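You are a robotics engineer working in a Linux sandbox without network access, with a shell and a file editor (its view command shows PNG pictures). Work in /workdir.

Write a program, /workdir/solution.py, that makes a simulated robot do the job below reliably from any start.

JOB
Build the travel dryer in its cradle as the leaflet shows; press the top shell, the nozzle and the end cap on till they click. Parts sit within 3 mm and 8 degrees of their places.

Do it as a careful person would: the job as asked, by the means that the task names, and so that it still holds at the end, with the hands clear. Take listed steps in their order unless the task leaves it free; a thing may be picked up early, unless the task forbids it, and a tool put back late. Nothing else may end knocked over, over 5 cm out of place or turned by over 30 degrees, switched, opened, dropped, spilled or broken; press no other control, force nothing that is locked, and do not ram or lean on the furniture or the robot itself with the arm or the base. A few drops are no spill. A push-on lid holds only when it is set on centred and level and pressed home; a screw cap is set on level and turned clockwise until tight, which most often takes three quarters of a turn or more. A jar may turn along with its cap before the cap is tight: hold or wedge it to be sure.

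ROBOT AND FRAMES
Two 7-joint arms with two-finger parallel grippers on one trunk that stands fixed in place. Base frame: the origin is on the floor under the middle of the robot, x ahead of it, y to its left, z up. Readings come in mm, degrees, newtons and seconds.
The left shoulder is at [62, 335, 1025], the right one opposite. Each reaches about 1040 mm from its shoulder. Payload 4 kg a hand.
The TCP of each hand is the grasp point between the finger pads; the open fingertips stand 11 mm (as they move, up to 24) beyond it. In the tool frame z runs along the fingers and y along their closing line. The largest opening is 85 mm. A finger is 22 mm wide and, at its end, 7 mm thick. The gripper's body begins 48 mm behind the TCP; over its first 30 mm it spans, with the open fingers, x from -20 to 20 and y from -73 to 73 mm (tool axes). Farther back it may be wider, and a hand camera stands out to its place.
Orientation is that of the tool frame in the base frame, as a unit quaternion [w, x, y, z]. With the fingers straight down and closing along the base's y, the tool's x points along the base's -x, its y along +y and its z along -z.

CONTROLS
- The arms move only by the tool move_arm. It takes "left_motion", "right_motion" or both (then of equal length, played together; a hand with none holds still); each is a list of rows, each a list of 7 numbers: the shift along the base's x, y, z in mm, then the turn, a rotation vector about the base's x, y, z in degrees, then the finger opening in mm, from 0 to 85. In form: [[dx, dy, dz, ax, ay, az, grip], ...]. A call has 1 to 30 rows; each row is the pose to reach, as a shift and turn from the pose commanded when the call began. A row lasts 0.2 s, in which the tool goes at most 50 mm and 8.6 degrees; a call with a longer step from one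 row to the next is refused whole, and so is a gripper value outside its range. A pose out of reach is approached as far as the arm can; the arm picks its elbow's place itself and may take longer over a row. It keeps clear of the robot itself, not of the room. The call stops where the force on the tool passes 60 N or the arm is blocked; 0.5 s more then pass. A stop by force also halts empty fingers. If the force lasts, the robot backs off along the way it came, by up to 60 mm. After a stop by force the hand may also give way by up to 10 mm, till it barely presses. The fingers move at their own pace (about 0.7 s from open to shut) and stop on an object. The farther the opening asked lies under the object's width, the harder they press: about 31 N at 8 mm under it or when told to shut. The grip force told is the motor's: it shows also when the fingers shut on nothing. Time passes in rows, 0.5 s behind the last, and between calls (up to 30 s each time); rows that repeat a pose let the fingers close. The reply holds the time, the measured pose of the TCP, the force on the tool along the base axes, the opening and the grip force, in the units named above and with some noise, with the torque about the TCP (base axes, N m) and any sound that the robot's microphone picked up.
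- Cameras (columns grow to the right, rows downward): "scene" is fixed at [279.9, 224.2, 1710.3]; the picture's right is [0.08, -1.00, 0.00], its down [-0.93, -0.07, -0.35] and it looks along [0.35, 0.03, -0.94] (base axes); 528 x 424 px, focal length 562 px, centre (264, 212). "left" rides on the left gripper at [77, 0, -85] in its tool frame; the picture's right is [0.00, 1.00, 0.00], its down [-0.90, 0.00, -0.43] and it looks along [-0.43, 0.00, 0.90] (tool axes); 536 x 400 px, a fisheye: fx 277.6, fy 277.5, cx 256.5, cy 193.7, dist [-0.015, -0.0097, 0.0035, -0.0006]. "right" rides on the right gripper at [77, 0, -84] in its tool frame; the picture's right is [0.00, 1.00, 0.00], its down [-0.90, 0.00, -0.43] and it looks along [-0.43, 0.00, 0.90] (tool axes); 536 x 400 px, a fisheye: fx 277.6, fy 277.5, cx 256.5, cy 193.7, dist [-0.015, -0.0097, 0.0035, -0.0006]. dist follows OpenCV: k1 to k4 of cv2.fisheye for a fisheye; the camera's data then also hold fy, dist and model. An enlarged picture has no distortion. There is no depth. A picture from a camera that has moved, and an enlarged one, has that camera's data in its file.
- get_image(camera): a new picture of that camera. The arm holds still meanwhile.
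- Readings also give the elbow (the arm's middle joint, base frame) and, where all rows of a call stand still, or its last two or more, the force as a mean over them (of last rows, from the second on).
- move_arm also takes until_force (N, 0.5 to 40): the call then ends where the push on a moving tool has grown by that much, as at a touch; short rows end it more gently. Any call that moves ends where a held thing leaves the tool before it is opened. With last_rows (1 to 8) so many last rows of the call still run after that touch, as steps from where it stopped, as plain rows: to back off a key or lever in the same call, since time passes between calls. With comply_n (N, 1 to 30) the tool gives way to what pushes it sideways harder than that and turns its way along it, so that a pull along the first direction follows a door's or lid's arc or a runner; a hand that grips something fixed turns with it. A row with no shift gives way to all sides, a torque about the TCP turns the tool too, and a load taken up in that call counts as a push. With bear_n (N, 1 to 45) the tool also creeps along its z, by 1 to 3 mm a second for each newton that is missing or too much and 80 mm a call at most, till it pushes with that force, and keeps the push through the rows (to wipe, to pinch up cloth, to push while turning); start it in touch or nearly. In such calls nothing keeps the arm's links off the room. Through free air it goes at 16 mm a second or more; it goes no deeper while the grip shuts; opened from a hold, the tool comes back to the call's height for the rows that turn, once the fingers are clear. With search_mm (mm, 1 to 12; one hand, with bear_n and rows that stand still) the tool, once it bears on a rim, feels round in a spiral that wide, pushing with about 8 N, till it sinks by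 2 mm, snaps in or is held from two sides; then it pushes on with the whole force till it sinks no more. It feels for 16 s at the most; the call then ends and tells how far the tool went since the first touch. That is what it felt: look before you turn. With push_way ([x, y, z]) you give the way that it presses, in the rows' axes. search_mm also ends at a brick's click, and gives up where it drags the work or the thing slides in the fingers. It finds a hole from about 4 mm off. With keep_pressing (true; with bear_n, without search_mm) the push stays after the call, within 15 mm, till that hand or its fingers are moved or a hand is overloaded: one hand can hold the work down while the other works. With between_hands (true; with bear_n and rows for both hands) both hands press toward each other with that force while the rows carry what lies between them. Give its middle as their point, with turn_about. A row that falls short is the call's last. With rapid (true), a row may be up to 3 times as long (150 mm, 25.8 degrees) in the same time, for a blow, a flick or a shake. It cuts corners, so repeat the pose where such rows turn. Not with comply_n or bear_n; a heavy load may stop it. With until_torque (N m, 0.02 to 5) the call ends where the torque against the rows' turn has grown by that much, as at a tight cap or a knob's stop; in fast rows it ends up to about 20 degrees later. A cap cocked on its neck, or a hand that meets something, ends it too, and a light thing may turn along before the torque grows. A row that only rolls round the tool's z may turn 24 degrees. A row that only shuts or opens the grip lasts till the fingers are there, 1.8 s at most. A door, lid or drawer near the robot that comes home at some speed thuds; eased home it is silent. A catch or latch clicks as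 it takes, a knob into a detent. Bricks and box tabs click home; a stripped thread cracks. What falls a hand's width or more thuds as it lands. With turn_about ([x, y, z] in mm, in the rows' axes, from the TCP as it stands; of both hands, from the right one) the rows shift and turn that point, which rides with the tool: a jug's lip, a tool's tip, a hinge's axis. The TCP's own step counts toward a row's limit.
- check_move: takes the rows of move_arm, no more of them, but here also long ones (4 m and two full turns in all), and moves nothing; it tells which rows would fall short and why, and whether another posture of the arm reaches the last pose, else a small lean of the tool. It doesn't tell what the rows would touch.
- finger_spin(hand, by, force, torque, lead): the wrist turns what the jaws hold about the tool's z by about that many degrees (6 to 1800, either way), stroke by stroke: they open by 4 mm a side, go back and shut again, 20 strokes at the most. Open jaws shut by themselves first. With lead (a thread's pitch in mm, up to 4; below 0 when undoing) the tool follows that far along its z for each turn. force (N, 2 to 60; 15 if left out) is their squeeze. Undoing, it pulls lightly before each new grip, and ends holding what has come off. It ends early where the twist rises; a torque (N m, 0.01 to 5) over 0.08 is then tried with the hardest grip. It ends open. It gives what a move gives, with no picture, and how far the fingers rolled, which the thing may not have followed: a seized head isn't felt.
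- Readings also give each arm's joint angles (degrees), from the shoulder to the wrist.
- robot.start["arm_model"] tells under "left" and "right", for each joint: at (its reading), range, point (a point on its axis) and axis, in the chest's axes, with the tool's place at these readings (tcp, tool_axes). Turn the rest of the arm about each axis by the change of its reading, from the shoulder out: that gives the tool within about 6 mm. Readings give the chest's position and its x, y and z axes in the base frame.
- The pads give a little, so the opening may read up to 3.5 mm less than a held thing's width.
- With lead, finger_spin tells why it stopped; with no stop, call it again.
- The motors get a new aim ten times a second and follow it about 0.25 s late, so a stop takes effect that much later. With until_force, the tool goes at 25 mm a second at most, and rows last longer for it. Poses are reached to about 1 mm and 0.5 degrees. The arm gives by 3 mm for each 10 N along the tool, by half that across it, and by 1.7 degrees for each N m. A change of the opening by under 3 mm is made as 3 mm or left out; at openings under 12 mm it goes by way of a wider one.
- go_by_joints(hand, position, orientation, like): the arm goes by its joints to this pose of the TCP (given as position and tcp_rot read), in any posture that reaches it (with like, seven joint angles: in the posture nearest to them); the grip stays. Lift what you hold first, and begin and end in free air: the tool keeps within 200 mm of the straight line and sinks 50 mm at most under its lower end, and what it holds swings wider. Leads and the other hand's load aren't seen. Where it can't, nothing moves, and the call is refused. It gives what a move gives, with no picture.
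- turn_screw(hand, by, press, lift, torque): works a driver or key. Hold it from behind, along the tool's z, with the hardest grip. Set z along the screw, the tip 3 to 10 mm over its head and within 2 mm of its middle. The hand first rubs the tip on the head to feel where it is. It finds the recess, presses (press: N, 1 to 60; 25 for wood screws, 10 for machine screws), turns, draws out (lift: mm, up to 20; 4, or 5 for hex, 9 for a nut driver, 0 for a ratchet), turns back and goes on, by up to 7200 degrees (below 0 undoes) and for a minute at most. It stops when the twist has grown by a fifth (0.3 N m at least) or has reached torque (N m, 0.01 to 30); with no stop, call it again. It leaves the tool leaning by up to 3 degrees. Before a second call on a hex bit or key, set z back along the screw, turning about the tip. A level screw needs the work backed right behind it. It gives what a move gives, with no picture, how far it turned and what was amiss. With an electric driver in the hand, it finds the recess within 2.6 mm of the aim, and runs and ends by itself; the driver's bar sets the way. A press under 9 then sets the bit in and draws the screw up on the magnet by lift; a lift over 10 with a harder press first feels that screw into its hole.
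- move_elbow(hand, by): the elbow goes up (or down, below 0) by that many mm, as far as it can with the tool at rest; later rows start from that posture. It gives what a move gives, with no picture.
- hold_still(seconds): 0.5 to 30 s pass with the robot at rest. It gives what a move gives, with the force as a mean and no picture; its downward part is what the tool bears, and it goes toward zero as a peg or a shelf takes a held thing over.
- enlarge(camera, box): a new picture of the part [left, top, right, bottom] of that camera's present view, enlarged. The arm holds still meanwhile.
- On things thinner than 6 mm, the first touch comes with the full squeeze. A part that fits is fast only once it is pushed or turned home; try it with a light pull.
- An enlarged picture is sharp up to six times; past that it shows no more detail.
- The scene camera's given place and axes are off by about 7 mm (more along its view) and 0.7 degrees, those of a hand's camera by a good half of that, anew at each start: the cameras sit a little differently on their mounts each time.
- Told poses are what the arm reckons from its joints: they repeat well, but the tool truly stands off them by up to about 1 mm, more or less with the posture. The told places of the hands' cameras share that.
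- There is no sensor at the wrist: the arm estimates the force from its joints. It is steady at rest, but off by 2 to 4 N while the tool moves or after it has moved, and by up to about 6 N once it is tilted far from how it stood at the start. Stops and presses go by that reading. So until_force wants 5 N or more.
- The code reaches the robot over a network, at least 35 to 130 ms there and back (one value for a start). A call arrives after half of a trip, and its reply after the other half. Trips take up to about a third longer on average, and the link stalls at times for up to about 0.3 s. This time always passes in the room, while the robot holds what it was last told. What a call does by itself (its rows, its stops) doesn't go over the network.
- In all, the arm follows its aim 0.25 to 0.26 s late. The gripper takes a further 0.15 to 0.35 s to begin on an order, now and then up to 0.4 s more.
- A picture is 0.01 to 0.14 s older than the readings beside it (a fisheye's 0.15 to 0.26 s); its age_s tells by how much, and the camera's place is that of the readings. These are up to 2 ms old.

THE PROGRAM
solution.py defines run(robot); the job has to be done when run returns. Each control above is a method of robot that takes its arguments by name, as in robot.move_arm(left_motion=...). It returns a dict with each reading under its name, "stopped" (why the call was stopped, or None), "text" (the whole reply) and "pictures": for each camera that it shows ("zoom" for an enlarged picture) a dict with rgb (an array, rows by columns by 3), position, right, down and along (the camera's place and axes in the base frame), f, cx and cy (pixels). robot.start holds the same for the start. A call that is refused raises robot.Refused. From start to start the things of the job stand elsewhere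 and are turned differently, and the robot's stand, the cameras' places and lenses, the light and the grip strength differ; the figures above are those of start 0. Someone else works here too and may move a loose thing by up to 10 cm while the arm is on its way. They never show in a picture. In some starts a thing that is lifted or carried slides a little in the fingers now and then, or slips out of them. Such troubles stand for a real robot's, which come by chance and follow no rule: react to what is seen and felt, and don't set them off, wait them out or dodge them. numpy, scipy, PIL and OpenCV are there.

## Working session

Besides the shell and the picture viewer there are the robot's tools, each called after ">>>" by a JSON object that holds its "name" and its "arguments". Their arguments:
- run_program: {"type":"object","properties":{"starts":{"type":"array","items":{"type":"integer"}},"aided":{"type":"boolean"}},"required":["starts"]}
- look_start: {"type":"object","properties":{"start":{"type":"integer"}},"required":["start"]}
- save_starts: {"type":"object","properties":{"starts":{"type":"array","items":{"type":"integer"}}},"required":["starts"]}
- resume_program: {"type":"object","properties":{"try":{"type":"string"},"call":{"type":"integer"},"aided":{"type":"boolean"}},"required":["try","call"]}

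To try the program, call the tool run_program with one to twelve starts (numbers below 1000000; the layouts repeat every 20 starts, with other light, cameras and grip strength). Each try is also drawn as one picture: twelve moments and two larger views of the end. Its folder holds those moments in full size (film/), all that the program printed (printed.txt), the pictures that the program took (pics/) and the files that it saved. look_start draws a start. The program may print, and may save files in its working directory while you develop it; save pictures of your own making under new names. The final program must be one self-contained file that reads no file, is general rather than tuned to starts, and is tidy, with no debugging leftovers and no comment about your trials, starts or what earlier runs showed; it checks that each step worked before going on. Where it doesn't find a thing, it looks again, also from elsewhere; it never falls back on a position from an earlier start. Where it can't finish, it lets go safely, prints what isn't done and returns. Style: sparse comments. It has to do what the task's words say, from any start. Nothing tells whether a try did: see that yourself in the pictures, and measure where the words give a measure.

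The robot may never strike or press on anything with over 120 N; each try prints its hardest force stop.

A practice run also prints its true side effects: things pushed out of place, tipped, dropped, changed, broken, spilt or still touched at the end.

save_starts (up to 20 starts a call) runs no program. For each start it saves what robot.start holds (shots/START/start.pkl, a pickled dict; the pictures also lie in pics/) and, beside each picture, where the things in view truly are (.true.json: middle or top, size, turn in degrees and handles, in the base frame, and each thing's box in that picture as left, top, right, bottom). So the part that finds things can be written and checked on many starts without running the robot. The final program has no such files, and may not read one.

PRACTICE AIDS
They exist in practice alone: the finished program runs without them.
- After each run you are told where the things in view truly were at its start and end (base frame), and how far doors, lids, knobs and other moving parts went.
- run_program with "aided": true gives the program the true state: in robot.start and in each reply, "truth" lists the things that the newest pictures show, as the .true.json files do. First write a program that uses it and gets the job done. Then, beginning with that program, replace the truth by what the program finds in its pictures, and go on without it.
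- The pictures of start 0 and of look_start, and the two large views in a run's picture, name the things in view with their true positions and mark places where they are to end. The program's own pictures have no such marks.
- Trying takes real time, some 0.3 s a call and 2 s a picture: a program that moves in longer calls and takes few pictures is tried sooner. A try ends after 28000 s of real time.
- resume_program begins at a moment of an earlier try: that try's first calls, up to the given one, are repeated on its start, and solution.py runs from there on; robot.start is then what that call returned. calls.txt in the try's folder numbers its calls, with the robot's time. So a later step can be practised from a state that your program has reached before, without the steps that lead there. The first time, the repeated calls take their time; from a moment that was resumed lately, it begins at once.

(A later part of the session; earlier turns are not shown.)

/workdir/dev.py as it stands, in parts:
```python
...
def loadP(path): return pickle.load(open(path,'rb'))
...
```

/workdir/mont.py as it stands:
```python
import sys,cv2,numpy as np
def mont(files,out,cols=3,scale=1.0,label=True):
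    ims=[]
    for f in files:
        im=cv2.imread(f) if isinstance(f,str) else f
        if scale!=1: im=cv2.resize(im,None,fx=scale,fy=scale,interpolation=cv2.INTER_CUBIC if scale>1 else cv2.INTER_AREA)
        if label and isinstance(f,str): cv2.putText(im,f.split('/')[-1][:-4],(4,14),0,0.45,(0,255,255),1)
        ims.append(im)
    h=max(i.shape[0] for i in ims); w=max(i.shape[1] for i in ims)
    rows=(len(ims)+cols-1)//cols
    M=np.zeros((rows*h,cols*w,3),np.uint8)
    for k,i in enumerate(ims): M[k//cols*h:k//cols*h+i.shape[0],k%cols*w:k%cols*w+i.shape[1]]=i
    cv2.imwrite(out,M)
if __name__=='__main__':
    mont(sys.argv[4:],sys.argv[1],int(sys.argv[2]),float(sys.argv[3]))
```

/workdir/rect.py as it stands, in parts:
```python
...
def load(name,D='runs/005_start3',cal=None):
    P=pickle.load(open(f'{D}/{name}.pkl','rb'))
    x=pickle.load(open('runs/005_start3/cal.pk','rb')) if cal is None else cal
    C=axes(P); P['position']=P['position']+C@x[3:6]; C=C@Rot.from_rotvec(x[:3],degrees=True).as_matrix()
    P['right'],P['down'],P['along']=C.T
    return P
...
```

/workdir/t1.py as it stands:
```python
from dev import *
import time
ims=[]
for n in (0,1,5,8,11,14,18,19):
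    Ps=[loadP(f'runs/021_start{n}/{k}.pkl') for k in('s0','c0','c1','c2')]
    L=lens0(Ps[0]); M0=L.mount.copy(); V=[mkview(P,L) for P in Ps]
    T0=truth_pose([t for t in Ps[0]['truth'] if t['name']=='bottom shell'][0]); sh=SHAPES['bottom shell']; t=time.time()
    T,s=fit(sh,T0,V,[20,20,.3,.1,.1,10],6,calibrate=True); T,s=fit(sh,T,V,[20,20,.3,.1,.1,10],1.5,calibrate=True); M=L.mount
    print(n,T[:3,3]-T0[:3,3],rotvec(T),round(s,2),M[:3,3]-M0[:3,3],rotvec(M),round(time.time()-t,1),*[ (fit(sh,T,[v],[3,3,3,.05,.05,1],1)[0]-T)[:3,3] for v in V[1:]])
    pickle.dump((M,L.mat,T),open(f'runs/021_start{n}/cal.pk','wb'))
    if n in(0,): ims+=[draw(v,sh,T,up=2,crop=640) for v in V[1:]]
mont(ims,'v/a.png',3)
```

View /workdir/v/a.png

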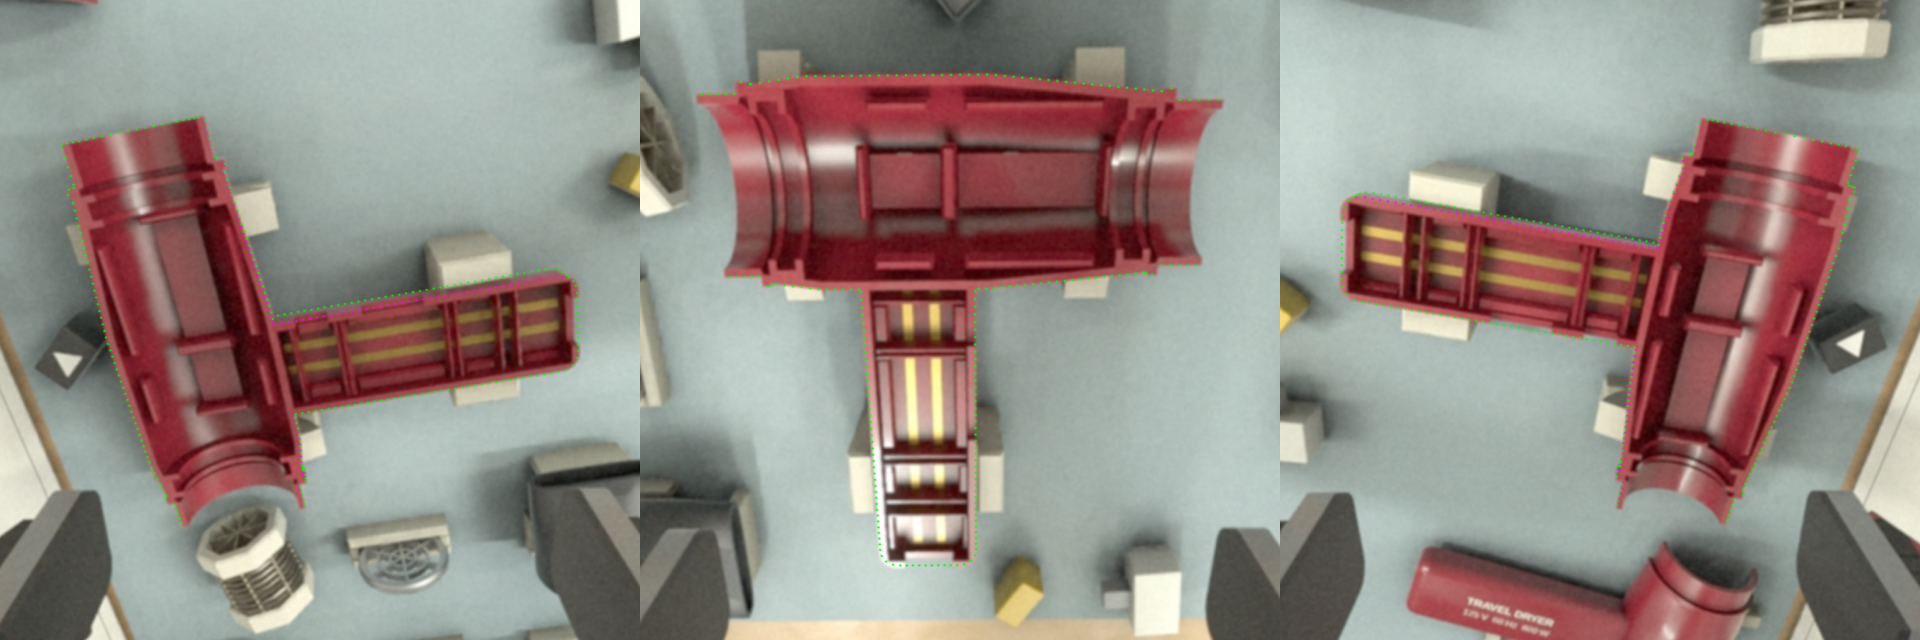

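```bash
cd /workdir && ls && wc -l src/* dev.py t1.py && cat src/a_geometry.py
```

```text
ba.py
dev.py
exp2.py
explib.py
mont.py
pics
rect.py
runs
shots
solution.py
src
start0
t1.py
t2.py
v
  181 src/a_geometry.py
  159 src/b_vision.py
   52 src/collect.py
   31 dev.py
   12 t1.py
  435 total
"""Builds the travel dryer in its cradle with the left arm and its hand camera. Lengths in mm, angles in degrees."""
import itertools
from dataclasses import dataclass, field
from functools import cached_property

import cv2
import numpy as np
from scipy.ndimage import gaussian_filter1d
from scipy.spatial import ConvexHull
from scipy.spatial.transform import Rotation

TABLE = 740.0
X, Y, Z = np.eye(3)


# ---------------------------------------------------------------- poses

def rot(vector):
    return Rotation.from_rotvec(np.array(vector, float), degrees=True).as_matrix()


def rotvec(R):
    return Rotation.from_matrix(R[:3, :3]).as_rotvec(degrees=True)


def pose(position=(0, 0, 0), R=np.eye(3)):
    T = np.eye(4)
    T[:3, :3], T[:3, 3] = R, position
    return T


def inv(T):
    return np.linalg.inv(T)


def at(T, points):
    return np.asarray(points, float) @ T[:3, :3].T + T[:3, 3]


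def norm(v):
    return np.linalg.norm(v, axis=-1)


def unit(v):
    return v / np.maximum(norm(v), 1e-9)[..., None]


def dot(a, b):
    return (a * b).sum(-1)


def swing(a, b):
    """Rotation vector of the shortest turn from direction a to direction b."""
    axis = np.cross(a, b)
    return unit(axis) * np.degrees(np.arctan2(norm(axis), a @ b))


def wrap(angle):
    return (angle + 180) % 360 - 180


# ---------------------------------------------------------------- shapes

class Solid:
    """A convex body of one material, with points sampled along its edges."""

    def __init__(self, points, stuff='black', blunt=0.0, edged=True, spacing=1.5):
        points = np.array(points, float)
        hull = ConvexHull(points)
        self.points, self.stuff, self.blunt = points[hull.vertices], stuff, blunt
        self.planes = np.unique(hull.equations.round(3), axis=0)
        samples = []
        for i, facet in enumerate(hull.simplices if edged else []):
            for k, j in enumerate(hull.neighbors[i]):
                n1, n2 = hull.equations[[i, j], :3]
                a, b = points[np.delete(facet, k)]
                length = norm(b - a) - 3 * blunt
                if j > i and n1 @ n2 < 0.9999 and length > 0:
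                    count = max(1, round(length / spacing))
                    for s in (np.arange(count) + 0.5) / count - 0.5:
                        samples.append([(a + b) / 2 + unit(b - a) * length * s, unit(b - a), n1, n2])
        self.edges = np.array(samples).reshape(-1, 4, 3)

    def hides(self, eye, points):
        near = self.planes[:, :3] @ eye + self.planes[:, 3] - 0.03
        far = points @ self.planes[:, :3].T + self.planes[:, 3] - 0.03
        with np.errstate(divide='ignore', invalid='ignore'):
            t = near / (near - far)
        enter = np.where(near > 0, np.where(far < near, t, 2), 0).max(1)
        leave = np.where((near <= 0) & (far > 0), t, 1).min(1)
        return enter < leave

    def distance(self, points):
        return (points @ self.planes[:, :3].T + self.planes[:, 3]).max(1)


def corners(xs, ys, zs):
    return np.array(list(itertools.product(xs, ys, zs)), float)


def block(x, y, z, stuff, centre=(0, 0, 0)):
    return Solid(corners((-x / 2, x / 2), (-y / 2, y / 2), (-z / 2, z / 2)) + centre, stuff, blunt=0.9)


def rings(profile, angles):
    """Points of circles about the y axis; profile lists (y, radius)."""
    a = np.radians(angles)
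    return np.vstack([np.stack([r * np.cos(a), np.full(len(a), y), r * np.sin(a)], 1) for y, r in profile])


def turned(profile, stuff, **options):
    return Solid(rings(profile, np.arange(0, 360, 7.5)), stuff, **options)


def octagon(y0, y1, stuff):
    return Solid(rings([(y0, 21.65), (y1, 21.65)], np.arange(22.5, 360, 45)), stuff)


def disc(radius, stuff):
    return [turned([(-2.5, radius - 1), (-1.5, radius), (1.5, radius), (2.5, radius - 1)], stuff)]


def half_shell(side):
    """The top (side 1) or bottom (side -1) shell; origin on the barrel's axis, the handle along -x."""
    sections = ([(-74, 23.2), (-60.6, 23.2)], [(-60.6, 26.1), (-57.7, 26.1)],
                [(-57.7, 25.3), (-8.8, 30), (43.9, 30), (59.8, 27.9)],
                [(59.8, 28.7), (62.4, 28.7)], [(62.4, 25.7), (73.7, 25.7)])
    solids = [Solid(rings(s, side * np.linspace(0, 180, 25)), 'red', spacing=2.5) for s in sections]
    handle = []
    for z, inset in ((0, 0), (10, 0), (11.5, 0.3), (12.8, 1.2), (13.7, 2.5), (14, 4)):
        for y, first in ((26, 90), (2, 180)):
            for a in np.radians(first + np.arange(0, 91, 30)):
                handle.append([-130 + (6 - inset) * np.cos(a), y + (6 - inset) * np.sin(a), side * z])
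        handle += [[-22, -4 + inset, side * z], [-22, 32 - inset, side * z]]
    solids.append(Solid(handle, 'red', spacing=2.5))
    for solid in solids[:-1]:
        p, along = solid.edges[:, 0], solid.edges[:, 1]
        solid.edges = solid.edges[(abs(p[:, 2]) > 0.01) | (abs(along[:, 0]) < 0.9)]
    return solids


def nozzle():
    a = np.radians(np.arange(0, 360, 15))
    slot = np.stack([21 * np.sign(np.cos(a + 1e-3)) + 6 * np.cos(a), np.full(len(a), -40), 6 * np.sin(a)], 1)
    return [turned([(-10, 26), (10, 26)], 'black'),
            Solid(np.vstack([slot, rings([(-10, 26)], np.arange(0, 360, 7.5))]), 'black')]


SHAPES = {
    'intake screen': disc(23.5, 'blue'),
    'mouth grille': disc(21, 'silver'),
    'heater': [turned([(-12, 18), (12, 18)], 'coil', edged=False), octagon(-22, -12, 'cream'), octagon(12, 22, 'cream')],
    'fan motor': [octagon(-11, 11, 'black'), turned([(11, 17), (27, 17)], 'white', edged=False),
                  turned([(-11.1, 12), (-11, 12)], 'silver', edged=False)],
    'switch block': [block(34, 20, 21, 'white'), block(10, 12, 9, 'silver', (0, -16, 0))],
    'cold shot button': [block(13, 20, 21, 'blue'), block(10, 12, 9, 'blue', (0, -16, 0))],
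    'cord inlet': [block(16, 24, 21, 'black'),
                   Solid([[x, y, z] for x, y in ((-5.4, 0), (4.3, -5.75), (4.3, 5.75)) for z in (10.55, 10.65)], 'white')],
    'capacitor': [block(12, 22, 21, 'yellow')],
    'top shell': half_shell(1),
    'nozzle': nozzle(),
    'end cap': [turned([(-11, 28.5), (9.5, 28.5), (11, 27)], 'black')],
    'bottom shell': half_shell(-1),
}


def fingertip(opening):
    """How far the fingertips stand beyond the TCP."""
    return np.sqrt(57.5 ** 2 - (opening / 2 - 5.6) ** 2) - 33


def gripper(opening):
    """Boxes (x, y and z ranges in the tool frame) that hold the fingers, the hand and its camera."""
    tip, half = fingertip(opening), opening / 2
    boxes = [((-20, 20), (-half - 31, half + 31), (-80, -48)), ((-45, 45), (-45, 45), (-200, -80)),
             ((45, 100), (-30, 30), (-130, -72))]
    for s in (-1, 1):
        boxes += [((-11, 11), (s * half, s * (half + 7.5)), (tip - 18, tip)),
                  ((-11, 11), (s * half, s * (half + 15)), (tip - 38, tip - 18)),
                  ((-20, 20), (s * min(half, 25), s * (half + 28)), (-48, tip - 38))]
    return boxes
```

```bash
cd /workdir && cat src/b_vision.py && cat dev.py && cat t1.py
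```

```text
# ---------------------------------------------------------------- vision

# Mean and spread of log brightness, log red/green and log blue/green, all against the mat's colour.
STUFFS = {
    'mat': ((0.0, 0.0, 0.0), (0.35, 0.035, 0.03)),
    'wood': ((0.0, 0.42, -0.38), (0.35, 0.08, 0.12)),
    'red': ((-0.7, 1.1, 0.2), (0.4, 0.4, 0.15)),
    'blue': ((-0.4, -0.5, 0.45), (0.35, 0.25, 0.18)),
    'yellow': ((0.0, 0.3, -0.95), (0.4, 0.1, 0.3)),
    'black': ((-1.0, 0.1, -0.02), (0.35, 0.06, 0.05)),
    'white': ((0.3, 0.12, -0.05), (0.3, 0.05, 0.04)),
    'cream': ((0.15, 0.15, -0.12), (0.35, 0.05, 0.05)),
    'silver': ((-0.15, 0.1, 0.0), (0.4, 0.05, 0.04)),
    'coil': ((-0.5, 0.2, -0.15), (0.45, 0.08, 0.08)),
}


@dataclass
class Lens:
    """What is learnt about the hand camera: its place against the told one, and the mat's colour in it."""
    mount: np.ndarray
    mat: np.ndarray = field(default_factory=lambda: np.full(3, 120.0))


class View:
    """An enlarged picture of the hand camera."""

    def __init__(self, picture, tcp, opening, lens):
        self.rgb = cv2.GaussianBlur(picture['rgb'].astype(np.float32), (0, 0), 0.7)
        self.tone = np.sqrt(self.rgb)
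        self.f, self.centre = picture['f'], np.array([picture['cx'], picture['cy']]) - 0.5
        self.told = pose(tcp[:3, 3], np.stack([picture[k] for k in ('right', 'down', 'along')], 1))
        self.tcp, self.lens = tcp, lens
        self.hand = [Solid(corners(*box), edged=False) for box in gripper(opening)[:1] + gripper(opening)[3:]]

    @property
    def camera(self):
        return self.told @ self.lens.mount

    @cached_property
    def colours(self):
        r, g, b = cv2.split(np.log(cv2.GaussianBlur(self.rgb, (0, 0), 1.0) / self.lens.mat.astype(np.float32) + 0.08))
        return cv2.merge([(r + g + b) / 3, r - g, b - g])

    @cached_property
    def stuff(self):
        """For each material, how well each pixel's colour fits it against the best-fitting one (0 to 1)."""
        odds = {name: (1 + (((self.colours - np.float32(mean)) / np.float32(spread)) ** 2).sum(2) / 5) ** -4
                for name, (mean, spread) in STUFFS.items()}
        best = np.maximum(np.max(list(odds.values()), 0), 1e-3)
        return {name: (value / best) ** 0.7 for name, value in odds.items()}

    def project(self, points):
        local = at(inv(self.camera), points)
        return self.f * local[..., :2] / np.maximum(local[..., 2:], 1) + self.centre

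    def inside(self, pixels, margin=2):
        return ((pixels > margin) & (pixels < np.array(self.rgb.shape[1::-1]) - 1 - margin)).all(-1)

    def on_plane(self, pixels, height):
        C = self.camera
        rays = ((np.asarray(pixels, float) - self.centre) / self.f) @ C[:3, :2].T + C[:3, 2]
        return C[:3, 3] + rays * ((height - C[2, 3]) / np.minimum(rays[..., 2], -0.05))[..., None]

    def sample(self, image, points):
        pixels = self.project(points).astype(np.float32)
        return cv2.remap(image, pixels, None, cv2.INTER_LINEAR, borderMode=cv2.BORDER_REPLICATE)

    def hidden(self, points, things):
        hidden = np.zeros(len(points), bool)
        for solids, T in things:
            eye, local = at(inv(T), self.camera[:3, 3]), at(inv(T), points)
            for solid in solids:
                hidden |= solid.hides(eye, local)
        return hidden

    def edges(self, shape, T, others=None):
        """The edge points in sight: place, direction, the way out across the edge, is it an outline, material."""
        found, stuffs, eye = [], [], at(inv(T), self.camera[:3, 3])
        for solid in shape:
            p, along, n1, n2 = solid.edges.transpose(1, 0, 2)
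            sight = unit(eye - p)
            front1, front2 = dot(n1, sight), dot(n2, sight)
            outline = front1 * front2 < 0
            keep = (outline | ((front1 > 0) & (front2 > 0) & (dot(n1, n2) < 0.8))) & (abs(dot(along, sight)) < 0.95)
            p, along, n1, n2, sight, outline = (a[keep] for a in (p, along, n1, n2, sight, outline))
            across = unit(np.cross(along, sight))
            across *= np.sign(dot(across, n1 + n2) + 1e-9)[:, None]
            bulge = np.where(outline[:, None], across, unit(n1 + n2))
            p = p + solid.blunt * (bulge - (n1 + n2) / (1 + dot(n1, n2))[:, None])
            keep = np.ones(len(p), bool)
            for other in shape:
                if other is not solid:
                    keep &= ~other.hides(eye, p)
            found.append(np.column_stack([at(T, p), along @ T[:3, :3].T, across @ T[:3, :3].T, outline])[keep])
            stuffs += [solid.stuff] * keep.sum()
        found, stuffs = np.vstack(found), np.array(stuffs)
        if others is not None:
            keep = self.inside(self.project(found[:, :3]), 4) & ~self.hidden(found[:, :3], [(self.hand, self.tcp), *others])
            found, stuffs = found[keep], stuffs[keep]
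        return found[:, :3], found[:, 3:6], found[:, 6:9], found[:, 9] > 0, stuffs

    def nearest_edges(self, edges, reach):
        """How far out from each edge point the picture's edge lies, how clear it is (0 to 1), and a pixel's size."""
        p, along, across, outline, stuffs = edges
        pixel = np.median(norm(p - self.camera[:3, 3])) / self.f
        step = max(reach / 7, 0.6 * pixel)
        s = np.arange(-20, 21) * step
        lines = p[:, None] + s[:, None] * across[:, None]
        profile = sum(self.sample(self.tone, lines + k * max(0.5, pixel) * along[:, None]) for k in (-1, 0, 1)) / 3
        width = max(1.0, 1.2 * pixel / step)
        slope = norm(gaussian_filter1d(profile, width, axis=1, order=1, mode='nearest')) * width
        peak = np.zeros_like(slope)
        peak[:, 1:-1] = slope[:, 1:-1] * (slope[:, 1:-1] >= np.maximum(slope[:, :-2], slope[:, 2:]))
        side = max(0.8, 2.5 * pixel, step) * across[:, None]
        for name in set(stuffs[outline]):
            rows = outline & (stuffs == name)
            within, without = (self.sample(self.stuff[name], lines[rows] + k * side[rows]) for k in (-1, 1))
            peak[rows] *= 0.2 + np.clip(within - without, 0, 1)
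        best = np.clip((peak * np.exp(-0.5 * (s / max(reach, 1.5 * pixel)) ** 2)).argmax(1), 1, 39)
        a, b, c = (slope[np.arange(len(p)), best + k] for k in (-1, 0, 1))
        offset = s[best] + step * np.clip(0.5 * (a - c) / np.minimum(a - 2 * b + c, -1e-6), -1, 1)
        return offset, b ** 2 / (b ** 2 + 0.12 ** 2), pixel


def fit(shape, T, views, freedom, reach=3.0, others=(), axes=np.eye(3), calibrate=False):
    """Moves a shape onto its edges in the views. freedom: how far it may shift along and turn about the axes.
    Returns the pose and the share of its edges that were met. With calibrate the camera's mount is fitted too."""
    prior = np.r_[freedom, [6, 6, 6, 0.7, 0.7, 0.7] if calibrate else [1e-4] * 6] ** -2.0
    total, share = np.zeros(12), 0.0
    for scale in np.r_[np.geomspace(reach, min(reach, 0.4), 6), 0.3, 0.3]:
        rows, offsets, weights, met = [], [], [], []
        for view in views:
            edges = p, _, across, outline, _ = view.edges(shape, T, others)
            if len(p) < 5:
                continue
            offset, clear, pixel = view.nearest_edges(edges, scale)
            C = view.camera
            rows.append(np.hstack([across @ axes, np.radians(np.cross(p - T[:3, 3], across)) @ axes,
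                                   -across @ C[:3, :3], -np.radians(np.cross(p - C[:3, 3], across)) @ C[:3, :3]]))
            offsets.append(offset)
            trust = np.where(outline, 1, 0.3)
            weights.append(clear * trust * min(1, 50 / len(p)) / max(0.2, 0.5 * pixel, 0.3 * scale) ** 2)
            met.append(np.column_stack([trust, clear * np.exp(-0.5 * (offset / max(0.4, pixel)) ** 2)]))
        if not rows:
            return T, 0.0
        A, b, w, met = np.vstack(rows), np.concatenate(offsets), np.concatenate(weights), np.vstack(met)
        share = np.average(met[:, 1], weights=met[:, 0])
        change = np.zeros(12)
        for _ in range(4):
            robust = w / (1 + ((b - A @ change) / scale) ** 2)
            change = np.linalg.solve(A.T @ (A * robust[:, None]) + np.diag(prior), A.T @ (b * robust) - prior * total)
        total += change
        T = pose(T[:3, 3] + axes @ change[:3], rot(axes @ change[3:6]) @ T[:3, :3])
        if calibrate:
            views[0].lens.mount = views[0].lens.mount @ pose(change[6:9], rot(change[9:]))
    return T, share
import glob,pickle,os
for f in sorted(glob.glob('/workdir/src/[a-b]_*.py')): exec(compile(open(f).read(),f,'exec'))
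from mont import mont
np.set_printoptions(precision=2,suppress=True,linewidth=200)
NAME={'slim nozzle':'nozzle'}
def loadP(path): return pickle.load(open(path,'rb'))
def mkview(P,mount):
    return View(P,pose(*P['tool']),min(85,P['w']),mount)
def mount0(P):
    C=np.stack([P[k] for k in('right','down','along')],1); return pose(C.T@(P['position']-P['tool'][0]))
def draw(view,shape,T,others=(),im=None,up=1,crop=False):
    if im is None:
        im=(255*(view.rgb[...,::-1]/255)**.7).astype(np.uint8); im=cv2.resize(im,None,fx=up,fy=up,interpolation=cv2.INTER_CUBIC)
    p,al,ac,ol,_=view.edges(shape,T,others)
    uv=(view.project(p)+.5)*up-.5
    for q,o in zip(uv,ol): cv2.circle(im,(int(q[0]*16),int(q[1]*16)),14,(0,255,0) if o else (255,0,255),-1,cv2.LINE_AA,4)
    if crop and len(uv):
        c=(uv.min(0)+uv.max(0))/2; r=np.ptp(uv,axis=0).max()*.62; im=cv2.resize(cv2.getRectSubPix(im,(int(2*r),int(2*r)),tuple(c.tolist())),(crop,crop),interpolation=cv2.INTER_AREA)
    return im
def truth_pose(t):
    n=NAME.get(t['name'],t['name']); c=np.array(t['centre']); y=t['yaw']
    if n=='bottom shell': return pose(c+[53,0,14.6])
    R=rot(Z*{'heater':y+180,'fan motor':y+90}.get(n,0 if n in('nozzle','end cap','mouth grille','intake screen') else y+90))
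    P=np.vstack([s.points for s in SHAPES[n]]); return pose(c-R@((P.min(0)+P.max(0))/2),R)

def lens0(P):
    L=Lens(mount0(P)); v=mkview(P,L)
    g=np.stack(np.meshgrid(np.arange(560,820,4.),np.arange(100,500,4.),[740.],indexing='ij'),-1)[:,:,0]
    c=v.sample(v.rgb,g).reshape(-1,3); L.mat=np.median(c[c[:,2]>c[:,0]*.95],0); return L
def cal(n):
    M,m,T=pickle.load(open(f'runs/021_start{n}/cal.pk','rb')); return Lens(M,m),T
from dev import *
import time
ims=[]
for n in (0,1,5,8,11,14,18,19):
    Ps=[loadP(f'runs/021_start{n}/{k}.pkl') for k in('s0','c0','c1','c2')]
    L=lens0(Ps[0]); M0=L.mount.copy(); V=[mkview(P,L) for P in Ps]
    T0=truth_pose([t for t in Ps[0]['truth'] if t['name']=='bottom shell'][0]); sh=SHAPES['bottom shell']; t=time.time()
    T,s=fit(sh,T0,V,[20,20,.3,.1,.1,10],6,calibrate=True); T,s=fit(sh,T,V,[20,20,.3,.1,.1,10],1.5,calibrate=True); M=L.mount
    print(n,T[:3,3]-T0[:3,3],rotvec(T),round(s,2),M[:3,3]-M0[:3,3],rotvec(M),round(time.time()-t,1),*[ (fit(sh,T,[v],[3,3,3,.05,.05,1],1)[0]-T)[:3,3] for v in V[1:]])
    pickle.dump((M,L.mat,T),open(f'runs/021_start{n}/cal.pk','wb'))
    if n in(0,): ims+=[draw(v,sh,T,up=2,crop=640) for v in V[1:]]
mont(ims,'v/a.png',3)
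```

```bash
cd /workdir && cat src/collect.py; ls runs; ls runs/021_start0; ls shots | head -30
```

```text
import numpy as np, pickle
from scipy.spatial.transform import Rotation as Rot
def rot(v): return Rot.from_rotvec(v,degrees=True).as_matrix()
def rv(R): return Rot.from_matrix(R).as_rotvec(degrees=True)
DOWN=np.diag([1.,-1,-1]); SH=np.array([62,335,1025.])
def ori(h,s=(0,0)): return rot([s[0],s[1],0])@rot([0,0,h])@DOWN
class A:
    def __init__(s,r): s.r=r; s.read(r.start); s.h=None; s.n=0; s.log=[]
    def read(s,L):
        s.L=L; s.p=np.array(L['left_position']); q=L['left_tcp_rot']; s.R=Rot.from_quat([*q[1:],q[0]]).as_matrix(); s.j=L['left_joint angles']
    def state(s):
        z=s.R[:,2]; ax=np.cross([0,0,-1],z); sw=ax/max(np.linalg.norm(ax),1e-9)*np.degrees(np.arccos(min(1,-z[2])))
        x=rot(-sw)@s.R[:,0]; h=np.degrees(np.arctan2(x[1],x[0])); h+=360*round((-s.j[6]-h)/360)
        return np.r_[s.p,h,sw[:2]]
    def go(s,p,h,sw=(0,0),g=85):
        b=np.r_[p,h,sw]
        while True:
            a=s.state(); d=b-a; n=int(np.ceil(max(1,np.linalg.norm(d[:3])/45,(abs(d[3])+np.linalg.norm(d[4:]))/8))); m=min(n,19)
            Q=[a+d*k/n for k in range(1,m+1)]; Q.append(Q[-1])
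            s.read(s.r.move_arm(left_motion=[[*(q[:3]-s.p).tolist(),*rv(ori(q[3],q[4:])@s.R.T).tolist(),g] for q in Q]))
            s.log.append((s.state(),s.j,s.L['left_elbow']))
            if m==n or s.L['stopped']: break
        if s.L['stopped'] or np.linalg.norm(s.p-p)>3: print('short',p,h,sw,s.p,s.L['stopped'])
    def pic(s,name,box):
        r=s.r.enlarge(camera='left',box=[int(b) for b in box]); P=dict(r['pictures']['zoom']); P['tool']=(s.p,s.R); P['truth']=r.get('truth'); P['w']=s.L['left_grip_width']
        pickle.dump(P,open(name+'.pkl','wb')); return P
    def look(s,name,X,d,h,size):
        X=np.array(X,float); u=(X-SH)[:2]; u/=np.linalg.norm(u)
        for t in range(0,50,5):
            sw=t*np.array([u[1],-u[0]]); z=ori(h,sw)[:,2]; p=X-d*z
            if np.linalg.norm(p-309.5*z-SH)<715: break
        s.go(p,h,sw); cy=194+278*(np.radians(25.5)-np.arctan(77/(d+84)))*-1; r=278*np.arctan(size/np.hypot(77,d+84))
        return s.pic(name,[256-r,max(0,cy-r),256+r,max(0,cy-r)+2*r])
def run(robot):
    a=A(robot); T={}
    rp=np.array(robot.start['right_position']); d=np.array([380,-420,1080])-rp
    a.read(robot.move_arm(right_motion=[[*(d*k/12).tolist(),0,0,0,85] for k in range(1,13)]))
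    def note(P):
        for t in P['truth']: T[t['name']]=np.array(t['centre'])
    a.go([680,300,960],0); note(a.pic('s0',[86,0,426,270])); S=T['bottom shell']+[53,0,15]
    a.go([640,S[1]+180,960],0); note(a.pic('s1',[116,0,396,270]))
    a.go([640,S[1]-230,960],0); note(a.pic('s2',[116,0,396,270]))
    c=S+[-50,0,0]
    for k,(h,dd) in enumerate([(-100,130),(0,130),(100,130)]): a.look(f'c{k}',c,dd,h,115)
    rg=np.random.default_rng(int(rp[2]))
    for k in ['intake screen','mouth grille','slim nozzle','end cap','heater','fan motor','switch block','cold shot button','cord inlet','capacitor','top shell']:
        if k not in T: print('missing',k); continue
        for i in range(2 if k in('fan motor','top shell','mouth grille') else 1): a.look(f"p_{k.replace(' ','-')}_{i}",T[k],120 if 'top' in k else 100,rg.uniform(-110,110),115 if 'top' in k else 55)
    pickle.dump(a.log,open('log.pk','wb'))
    if abs(rp[1]+10)<1:
        for rows in ([[0,0,20,0,0,0,85]],[[300,0,0,0,0,0,85],[0,0,0,0,0,170,85],[0,0,0,0,0,340,85]]):
            r=robot.check_move(left_motion=rows); print({k:v for k,v in r.items() if k not in('truth',)})
002_start0
003_start9
004_start3
005_start3
006_start3
007_start3
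008_start3
009_start3
010_start3
011_start3
012_start3
013_start3
014_start3
015_start3
016_start3
017_start3
018_start3
019_start3
020_start3
021_start0
021_start1
021_start11
021_start14
021_start18
021_start19
021_start5
021_start8
c0.pkl
c1.pkl
c2.pkl
cal.pk
calls.txt
film
film.png
log.pk
p_capacitor_0.pkl
p_cold-shot-button_0.pkl
p_cord-inlet_0.pkl
p_end-cap_0.pkl
p_fan-motor_0.pkl
p_fan-motor_1.pkl
p_heater_0.pkl
p_intake-screen_0.pkl
p_mouth-grille_0.pkl
p_mouth-grille_1.pkl
p_slim-nozzle_0.pkl
p_switch-block_0.pkl
p_top-shell_0.pkl
p_top-shell_1.pkl
pics
printed.txt
s0.pkl
s1.pkl
s2.pkl
solution.py
0
1
10
11
12
13
14
15
16
17
18
19
2
3
4
5
6
7
8
9
```

View /workdir/start0/pics/000_scene.png

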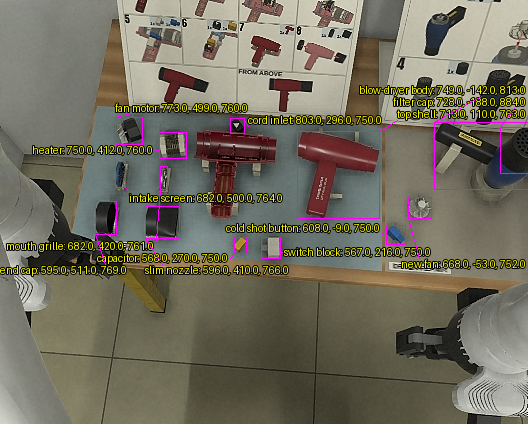

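```bash
cd /workdir && cat mont.py && python t1.py && python -c "
import pickle
P=pickle.load(open('runs/021_start0/s0.pkl','rb'))
for t in P['truth']: print(t)
"
```

```text
import sys,cv2,numpy as np
def mont(files,out,cols=3,scale=1.0,label=True):
    ims=[]
    for f in files:
        im=cv2.imread(f) if isinstance(f,str) else f
        if scale!=1: im=cv2.resize(im,None,fx=scale,fy=scale,interpolation=cv2.INTER_CUBIC if scale>1 else cv2.INTER_AREA)
        if label and isinstance(f,str): cv2.putText(im,f.split('/')[-1][:-4],(4,14),0,0.45,(0,255,255),1)
        ims.append(im)
    h=max(i.shape[0] for i in ims); w=max(i.shape[1] for i in ims)
    rows=(len(ims)+cols-1)//cols
    M=np.zeros((rows*h,cols*w,3),np.uint8)
    for k,i in enumerate(ims): M[k//cols*h:k//cols*h+i.shape[0],k%cols*w:k%cols*w+i.shape[1]]=i
    cv2.imwrite(out,M)
if __name__=='__main__':
    mont(sys.argv[4:],sys.argv[1],int(sys.argv[2]),float(sys.argv[3]))
0 [ 0.91  1.46 -0.01] [0.09 0.02 0.65] 0.76 [-0.9   2.43 -5.67] [-0.62  0.04 -0.19] 0.9 [ 0.05  0.17 -0.45] [0.12 0.   0.75] [-0.11 -0.09  0.33]
1 [0.47 0.03 0.03] [ 0.    0.04 -0.06] 0.78 [-3.4   1.24 -2.68] [-0.25  0.61  0.1 ] 0.8 [ 0.12  0.18 -0.07] [ 0.04 -0.18  0.22] [-0.26  0.16  0.4 ]
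5 [ 0.47 -0.03 -0.03] [-0.04 -0.09 -0.11] 0.79 [ 0.7  -2.55 -2.95] [-0.4  -0.24  0.03] 0.8 [ 0.07 -0.04 -0.44] [-0.    0.03  0.14] [ 0.09 -0.03 -0.01]
8 [ 0.38 -0.13  0.02] [ 0.03  0.14 -0.09] 0.77 [-2.34 -1.24 -5.28] [-0.47  0.56  0.2 ] 0.8 [ 0.03  0.3  -0.03] [ 0.12 -0.23  0.39] [-0.31 -0.01  0.48]
11 [-0.22  1.56 -0.01] [-0.01  0.02  0.47] 0.8 [ 2.29  3.32 -0.06] [-0.34  0.17 -0.07] 0.8 [ 0.21  0.13 -0.49] [ 0.02 -0.08  0.29] [ 0.08 -0.2  -0.2 ]
14 [ 0.68 -0.71 -0.05] [0.06 0.27 0.01] 0.7 [ -1.77   3.63 -12.33] [0.06 0.4  0.28] 0.8 [ 0.01  0.66 -0.1 ] [ 0.33 -0.3   1.26] [-0.35 -0.13  0.2 ]
18 [ 1.03 -0.18 -0.04] [ 0.04 -0.12 -0.52] 0.68 [-2.33 -1.93 -6.41] [-0.47  0.31  0.47] 0.9 [0.29 0.32 0.  ] [ 0.15 -0.57  0.88] [-0.18  0.15 -0.11]
19 [-0.02  0.51 -0.01] [-0.03 -0.04  0.35] 0.71 [ 2.05 -4.41  4.92] [-0.3   0.18 -0.6 ] 0.8 [ 0.    0.02 -0.37] [0.13 0.1  0.82] [ 0.11 -0.06 -0.14]
{'name': 'heater', 'centre': [750.0, 412.0, 760.0], 'size': [40.0, 40.0, 44.0], 'yaw': -168.0, 'tilt': 90, 'foot_top_z': [740.0, 780.0]}
{'name': 'fan motor', 'centre': [773.0, 499.0, 760.0], 'size': [40.0, 40.0, 38.0], 'yaw': -85.0, 'tilt': 90, 'foot_top_z': [740.0, 780.0]}
{'name': 'mouth grille', 'centre': [682.0, 420.0, 761.0], 'size': [42.0, 42.0, 5.0], 'yaw': 0.0, 'tilt': 90, 'foot_top_z': [739.0, 783.0]}
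{'name': 'intake screen', 'centre': [682.0, 500.0, 764.0], 'size': [47.0, 47.0, 5.0], 'yaw': 0.0, 'tilt': 90, 'foot_top_z': [739.0, 788.0]}
{'name': 'cold shot button', 'centre': [608.0, -9.0, 750.0], 'size': [32.0, 13.0, 21.0], 'yaw': -133.0, 'tilt': 0, 'foot_top_z': [740.0, 761.0]}
{'name': 'switch block', 'centre': [567.0, 216.0, 750.0], 'size': [32.0, 34.0, 21.0], 'yaw': 95.0, 'tilt': 0, 'foot_top_z': [740.0, 761.0]}
{'name': 'capacitor', 'centre': [568.0, 270.0, 750.0], 'size': [22.0, 12.0, 21.0], 'yaw': -33.0, 'tilt': 0, 'foot_top_z': [740.0, 761.0]}
{'name': 'cord inlet', 'centre': [803.0, 296.0, 750.0], 'size': [24.0, 16.0, 21.0], 'yaw': 40.0, 'tilt': 0, 'foot_top_z': [740.0, 761.0]}
{'name': 'top shell', 'centre': [713.0, 110.0, 763.0], 'size': [148.0, 166.0, 30.0], 'yaw': -100.0, 'tilt': 0, 'foot_top_z': [748.0, 778.0]}
{'name': 'slim nozzle', 'centre': [596.0, 410.0, 766.0], 'size': [52.0, 54.0, 50.0], 'yaw': 90.0, 'tilt': 90, 'foot_top_z': [740.0, 793.0]}
{'name': 'end cap', 'centre': [595.0, 511.0, 769.0], 'size': [57.0, 57.0, 22.0], 'yaw': 180.0, 'tilt': 90, 'foot_top_z': [739.0, 798.0]}
{'name': 'bottom shell', 'centre': [690.0, 293.0, 771.0], 'size': [148.0, 166.0, 30.0], 'yaw': -90.0, 'tilt': 0, 'foot_top_z': [756.0, 786.0]}
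{'name': 'travel dryer leaflet', 'centre': [933.0, 301.0, 873.0], 'size': [420.0, 193.0, 265.0], 'yaw': -90.0, 'tilt': 0, 'foot_top_z': [740.0, 1005.0]}
{'name': 'new fan', 'centre': [668.0, -53.0, 752.0], 'size': [39.0, 39.0, 24.0], 'yaw': -90.0, 'tilt': 0, 'foot_top_z': [740.0, 764.0]}
{'name': 'little funnel', 'centre': [703.0, -416.0, 762.0], 'size': [35.0, 35.0, 44.0], 'yaw': -90.0, 'tilt': 0, 'foot_top_z': [740.0, 784.0]}
```

```bash
cd /workdir && cat ba.py; python -c "
from dev import *
mont([loadP(f'runs/021_start0/{k}.pkl')['rgb'][...,::-1].copy() for k in('s0','s1','s2','c0','c1','c2')],'v/a.png',3)"
```

```text
import pickle,glob,sys,numpy as np,cv2
from explib import *
from scipy.optimize import least_squares
D=sys.argv[1]
def rays(P,uv):
    x=(uv[:,0]-P['cx'])/P['f']; y=(uv[:,1]-P['cy'])/P.get('fy',P['f'])
    if P.get('model')=='fisheye':
        td=np.hypot(x,y); th=td.copy(); k=P['dist']
        for _ in range(8): th=td/(1+k[0]*th**2+k[1]*th**4+k[2]*th**6+k[3]*th**8)
        s=np.sin(th)/np.maximum(td,1e-9); return np.stack([x*s,y*s,np.cos(th)],1)
    d=np.stack([x,y,np.ones_like(x)],1); return d/np.linalg.norm(d,axis=1)[:,None]
files=sorted(glob.glob(D+'/f*.pkl')+glob.glob(D+'/z*.pkl'))
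Ps=[pickle.load(open(f,'rb')) for f in files]
pose=[int(f.split('/')[-1][1:3]) for f in files]
sift=cv2.SIFT_create(contrastThreshold=0.02)
F=[]
for P in Ps:
    g=cv2.cvtColor(P['rgb'],cv2.COLOR_RGB2GRAY)
    k,d=sift.detectAndCompute(g,None)
    k=[a for a in k]; uv=np.array([a.pt for a in k])+0.5-0.25
    sz=np.array([a.size for a in k])
    r=rays(P,uv); ok=(sz<9)&(r[:,2]>0.6)
    F.append((r[ok],d[ok],P['f']))
C=[np.stack([P['right'],P['down'],P['along']],1) for P in Ps]; O=[P['position'] for P in Ps]
M=[]; bf=cv2.BFMatcher()
for i in range(len(Ps)):
    for j in range(i):
        if pose[i]==pose[j] or len(F[i][0])<5 or len(F[j][0])<5: continue
        m=[a for a,b in bf.knnMatch(F[i][1],F[j][1],k=2) if a.distance<0.7*b.distance]
        if len(m)<4: continue
        a=F[i][0][[x.queryIdx for x in m]]; b=F[j][0][[x.trainIdx for x in m]]
        A=a@C[i].T; B=b@C[j].T; n=np.cross(A,B); nn=np.linalg.norm(n,axis=1); w=O[j]-O[i]
        dist=np.abs(n@w)/nn; t=np.einsum('ij,ij->i',np.cross(w,B),n)/nn**2; X=O[i]+A*t[:,None]
        ok=(dist<12)&(nn>0.15)&(t>90)&(t<500)&(X[:,2]>725)&(X[:,2]<900)&(X[:,0]>480)
        for k in np.where(ok)[0]: M.append((i,j,*a[k],*b[k],X[k,2]))
M=np.array(M); print(len(M))
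I=M[:,0].astype(int);J=M[:,1].astype(int);a=M[:,2:5];b=M[:,5:8]; C=np.array(C);O=np.array(O); pose=np.array(pose); f=np.array([P['f'] for P in Ps]); npose=pose.max()+1
def res(x,full=False):
    dR=Rot.from_rotvec(x[:3],degrees=True).as_matrix(); O2=O+C@x[3:6]; C2=C@dR
    if len(x)>6:
        e=x[6:].reshape(-1,6); O2=O2+e[pose,:3]; C2=Rot.from_rotvec(e[pose,3:],degrees=True).as_matrix()@C2
    A=np.einsum('nij,nj->ni',C2[I],a);B=np.einsum('nij,nj->ni',C2[J],b)
    n=np.cross(A,B); nn=np.linalg.norm(n,axis=1); w=O2[J]-O2[I]
    d=np.einsum('ij,ij->i',n,w)/nn; t=np.einsum('ij,ij->i',np.cross(w,B),n)/nn**2; u=np.einsum('ij,ij->i',np.cross(w,A),n)/nn**2
    s=np.hypot(t/f[I],u/f[J])*0.35
    if full: return d,O2[I]+A*t[:,None]
    r=d/s
    if len(x)>6: r=np.r_[r,(e/[.3,.3,.3,.04,.04,.04]).ravel()]
    return r
x=np.zeros(6)
for sc in [20,5,1.5]: x=least_squares(res,x,loss='cauchy',f_scale=sc).x
d,X=res(x,True); print(x.round(3),np.median(abs(d)),np.median(abs(res(x))))
x2=least_squares(res,np.r_[x,np.zeros(6*npose)],loss='cauchy',f_scale=1.5,max_nfev=15).x
d,X=res(x2,True); print(x2[:6].round(3),np.median(abs(d)),np.median(abs(res(x2)[:len(d)])))
e=x2[6:].reshape(-1,6); print(e.std(0).round(3))
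h,ed=np.histogram(X[abs(d)<.3,2],np.arange(734,746,.5)); print(list(zip(ed,h.tolist()))[4:20])
pickle.dump(x2,open(D+'/cal.pk','wb'))
```

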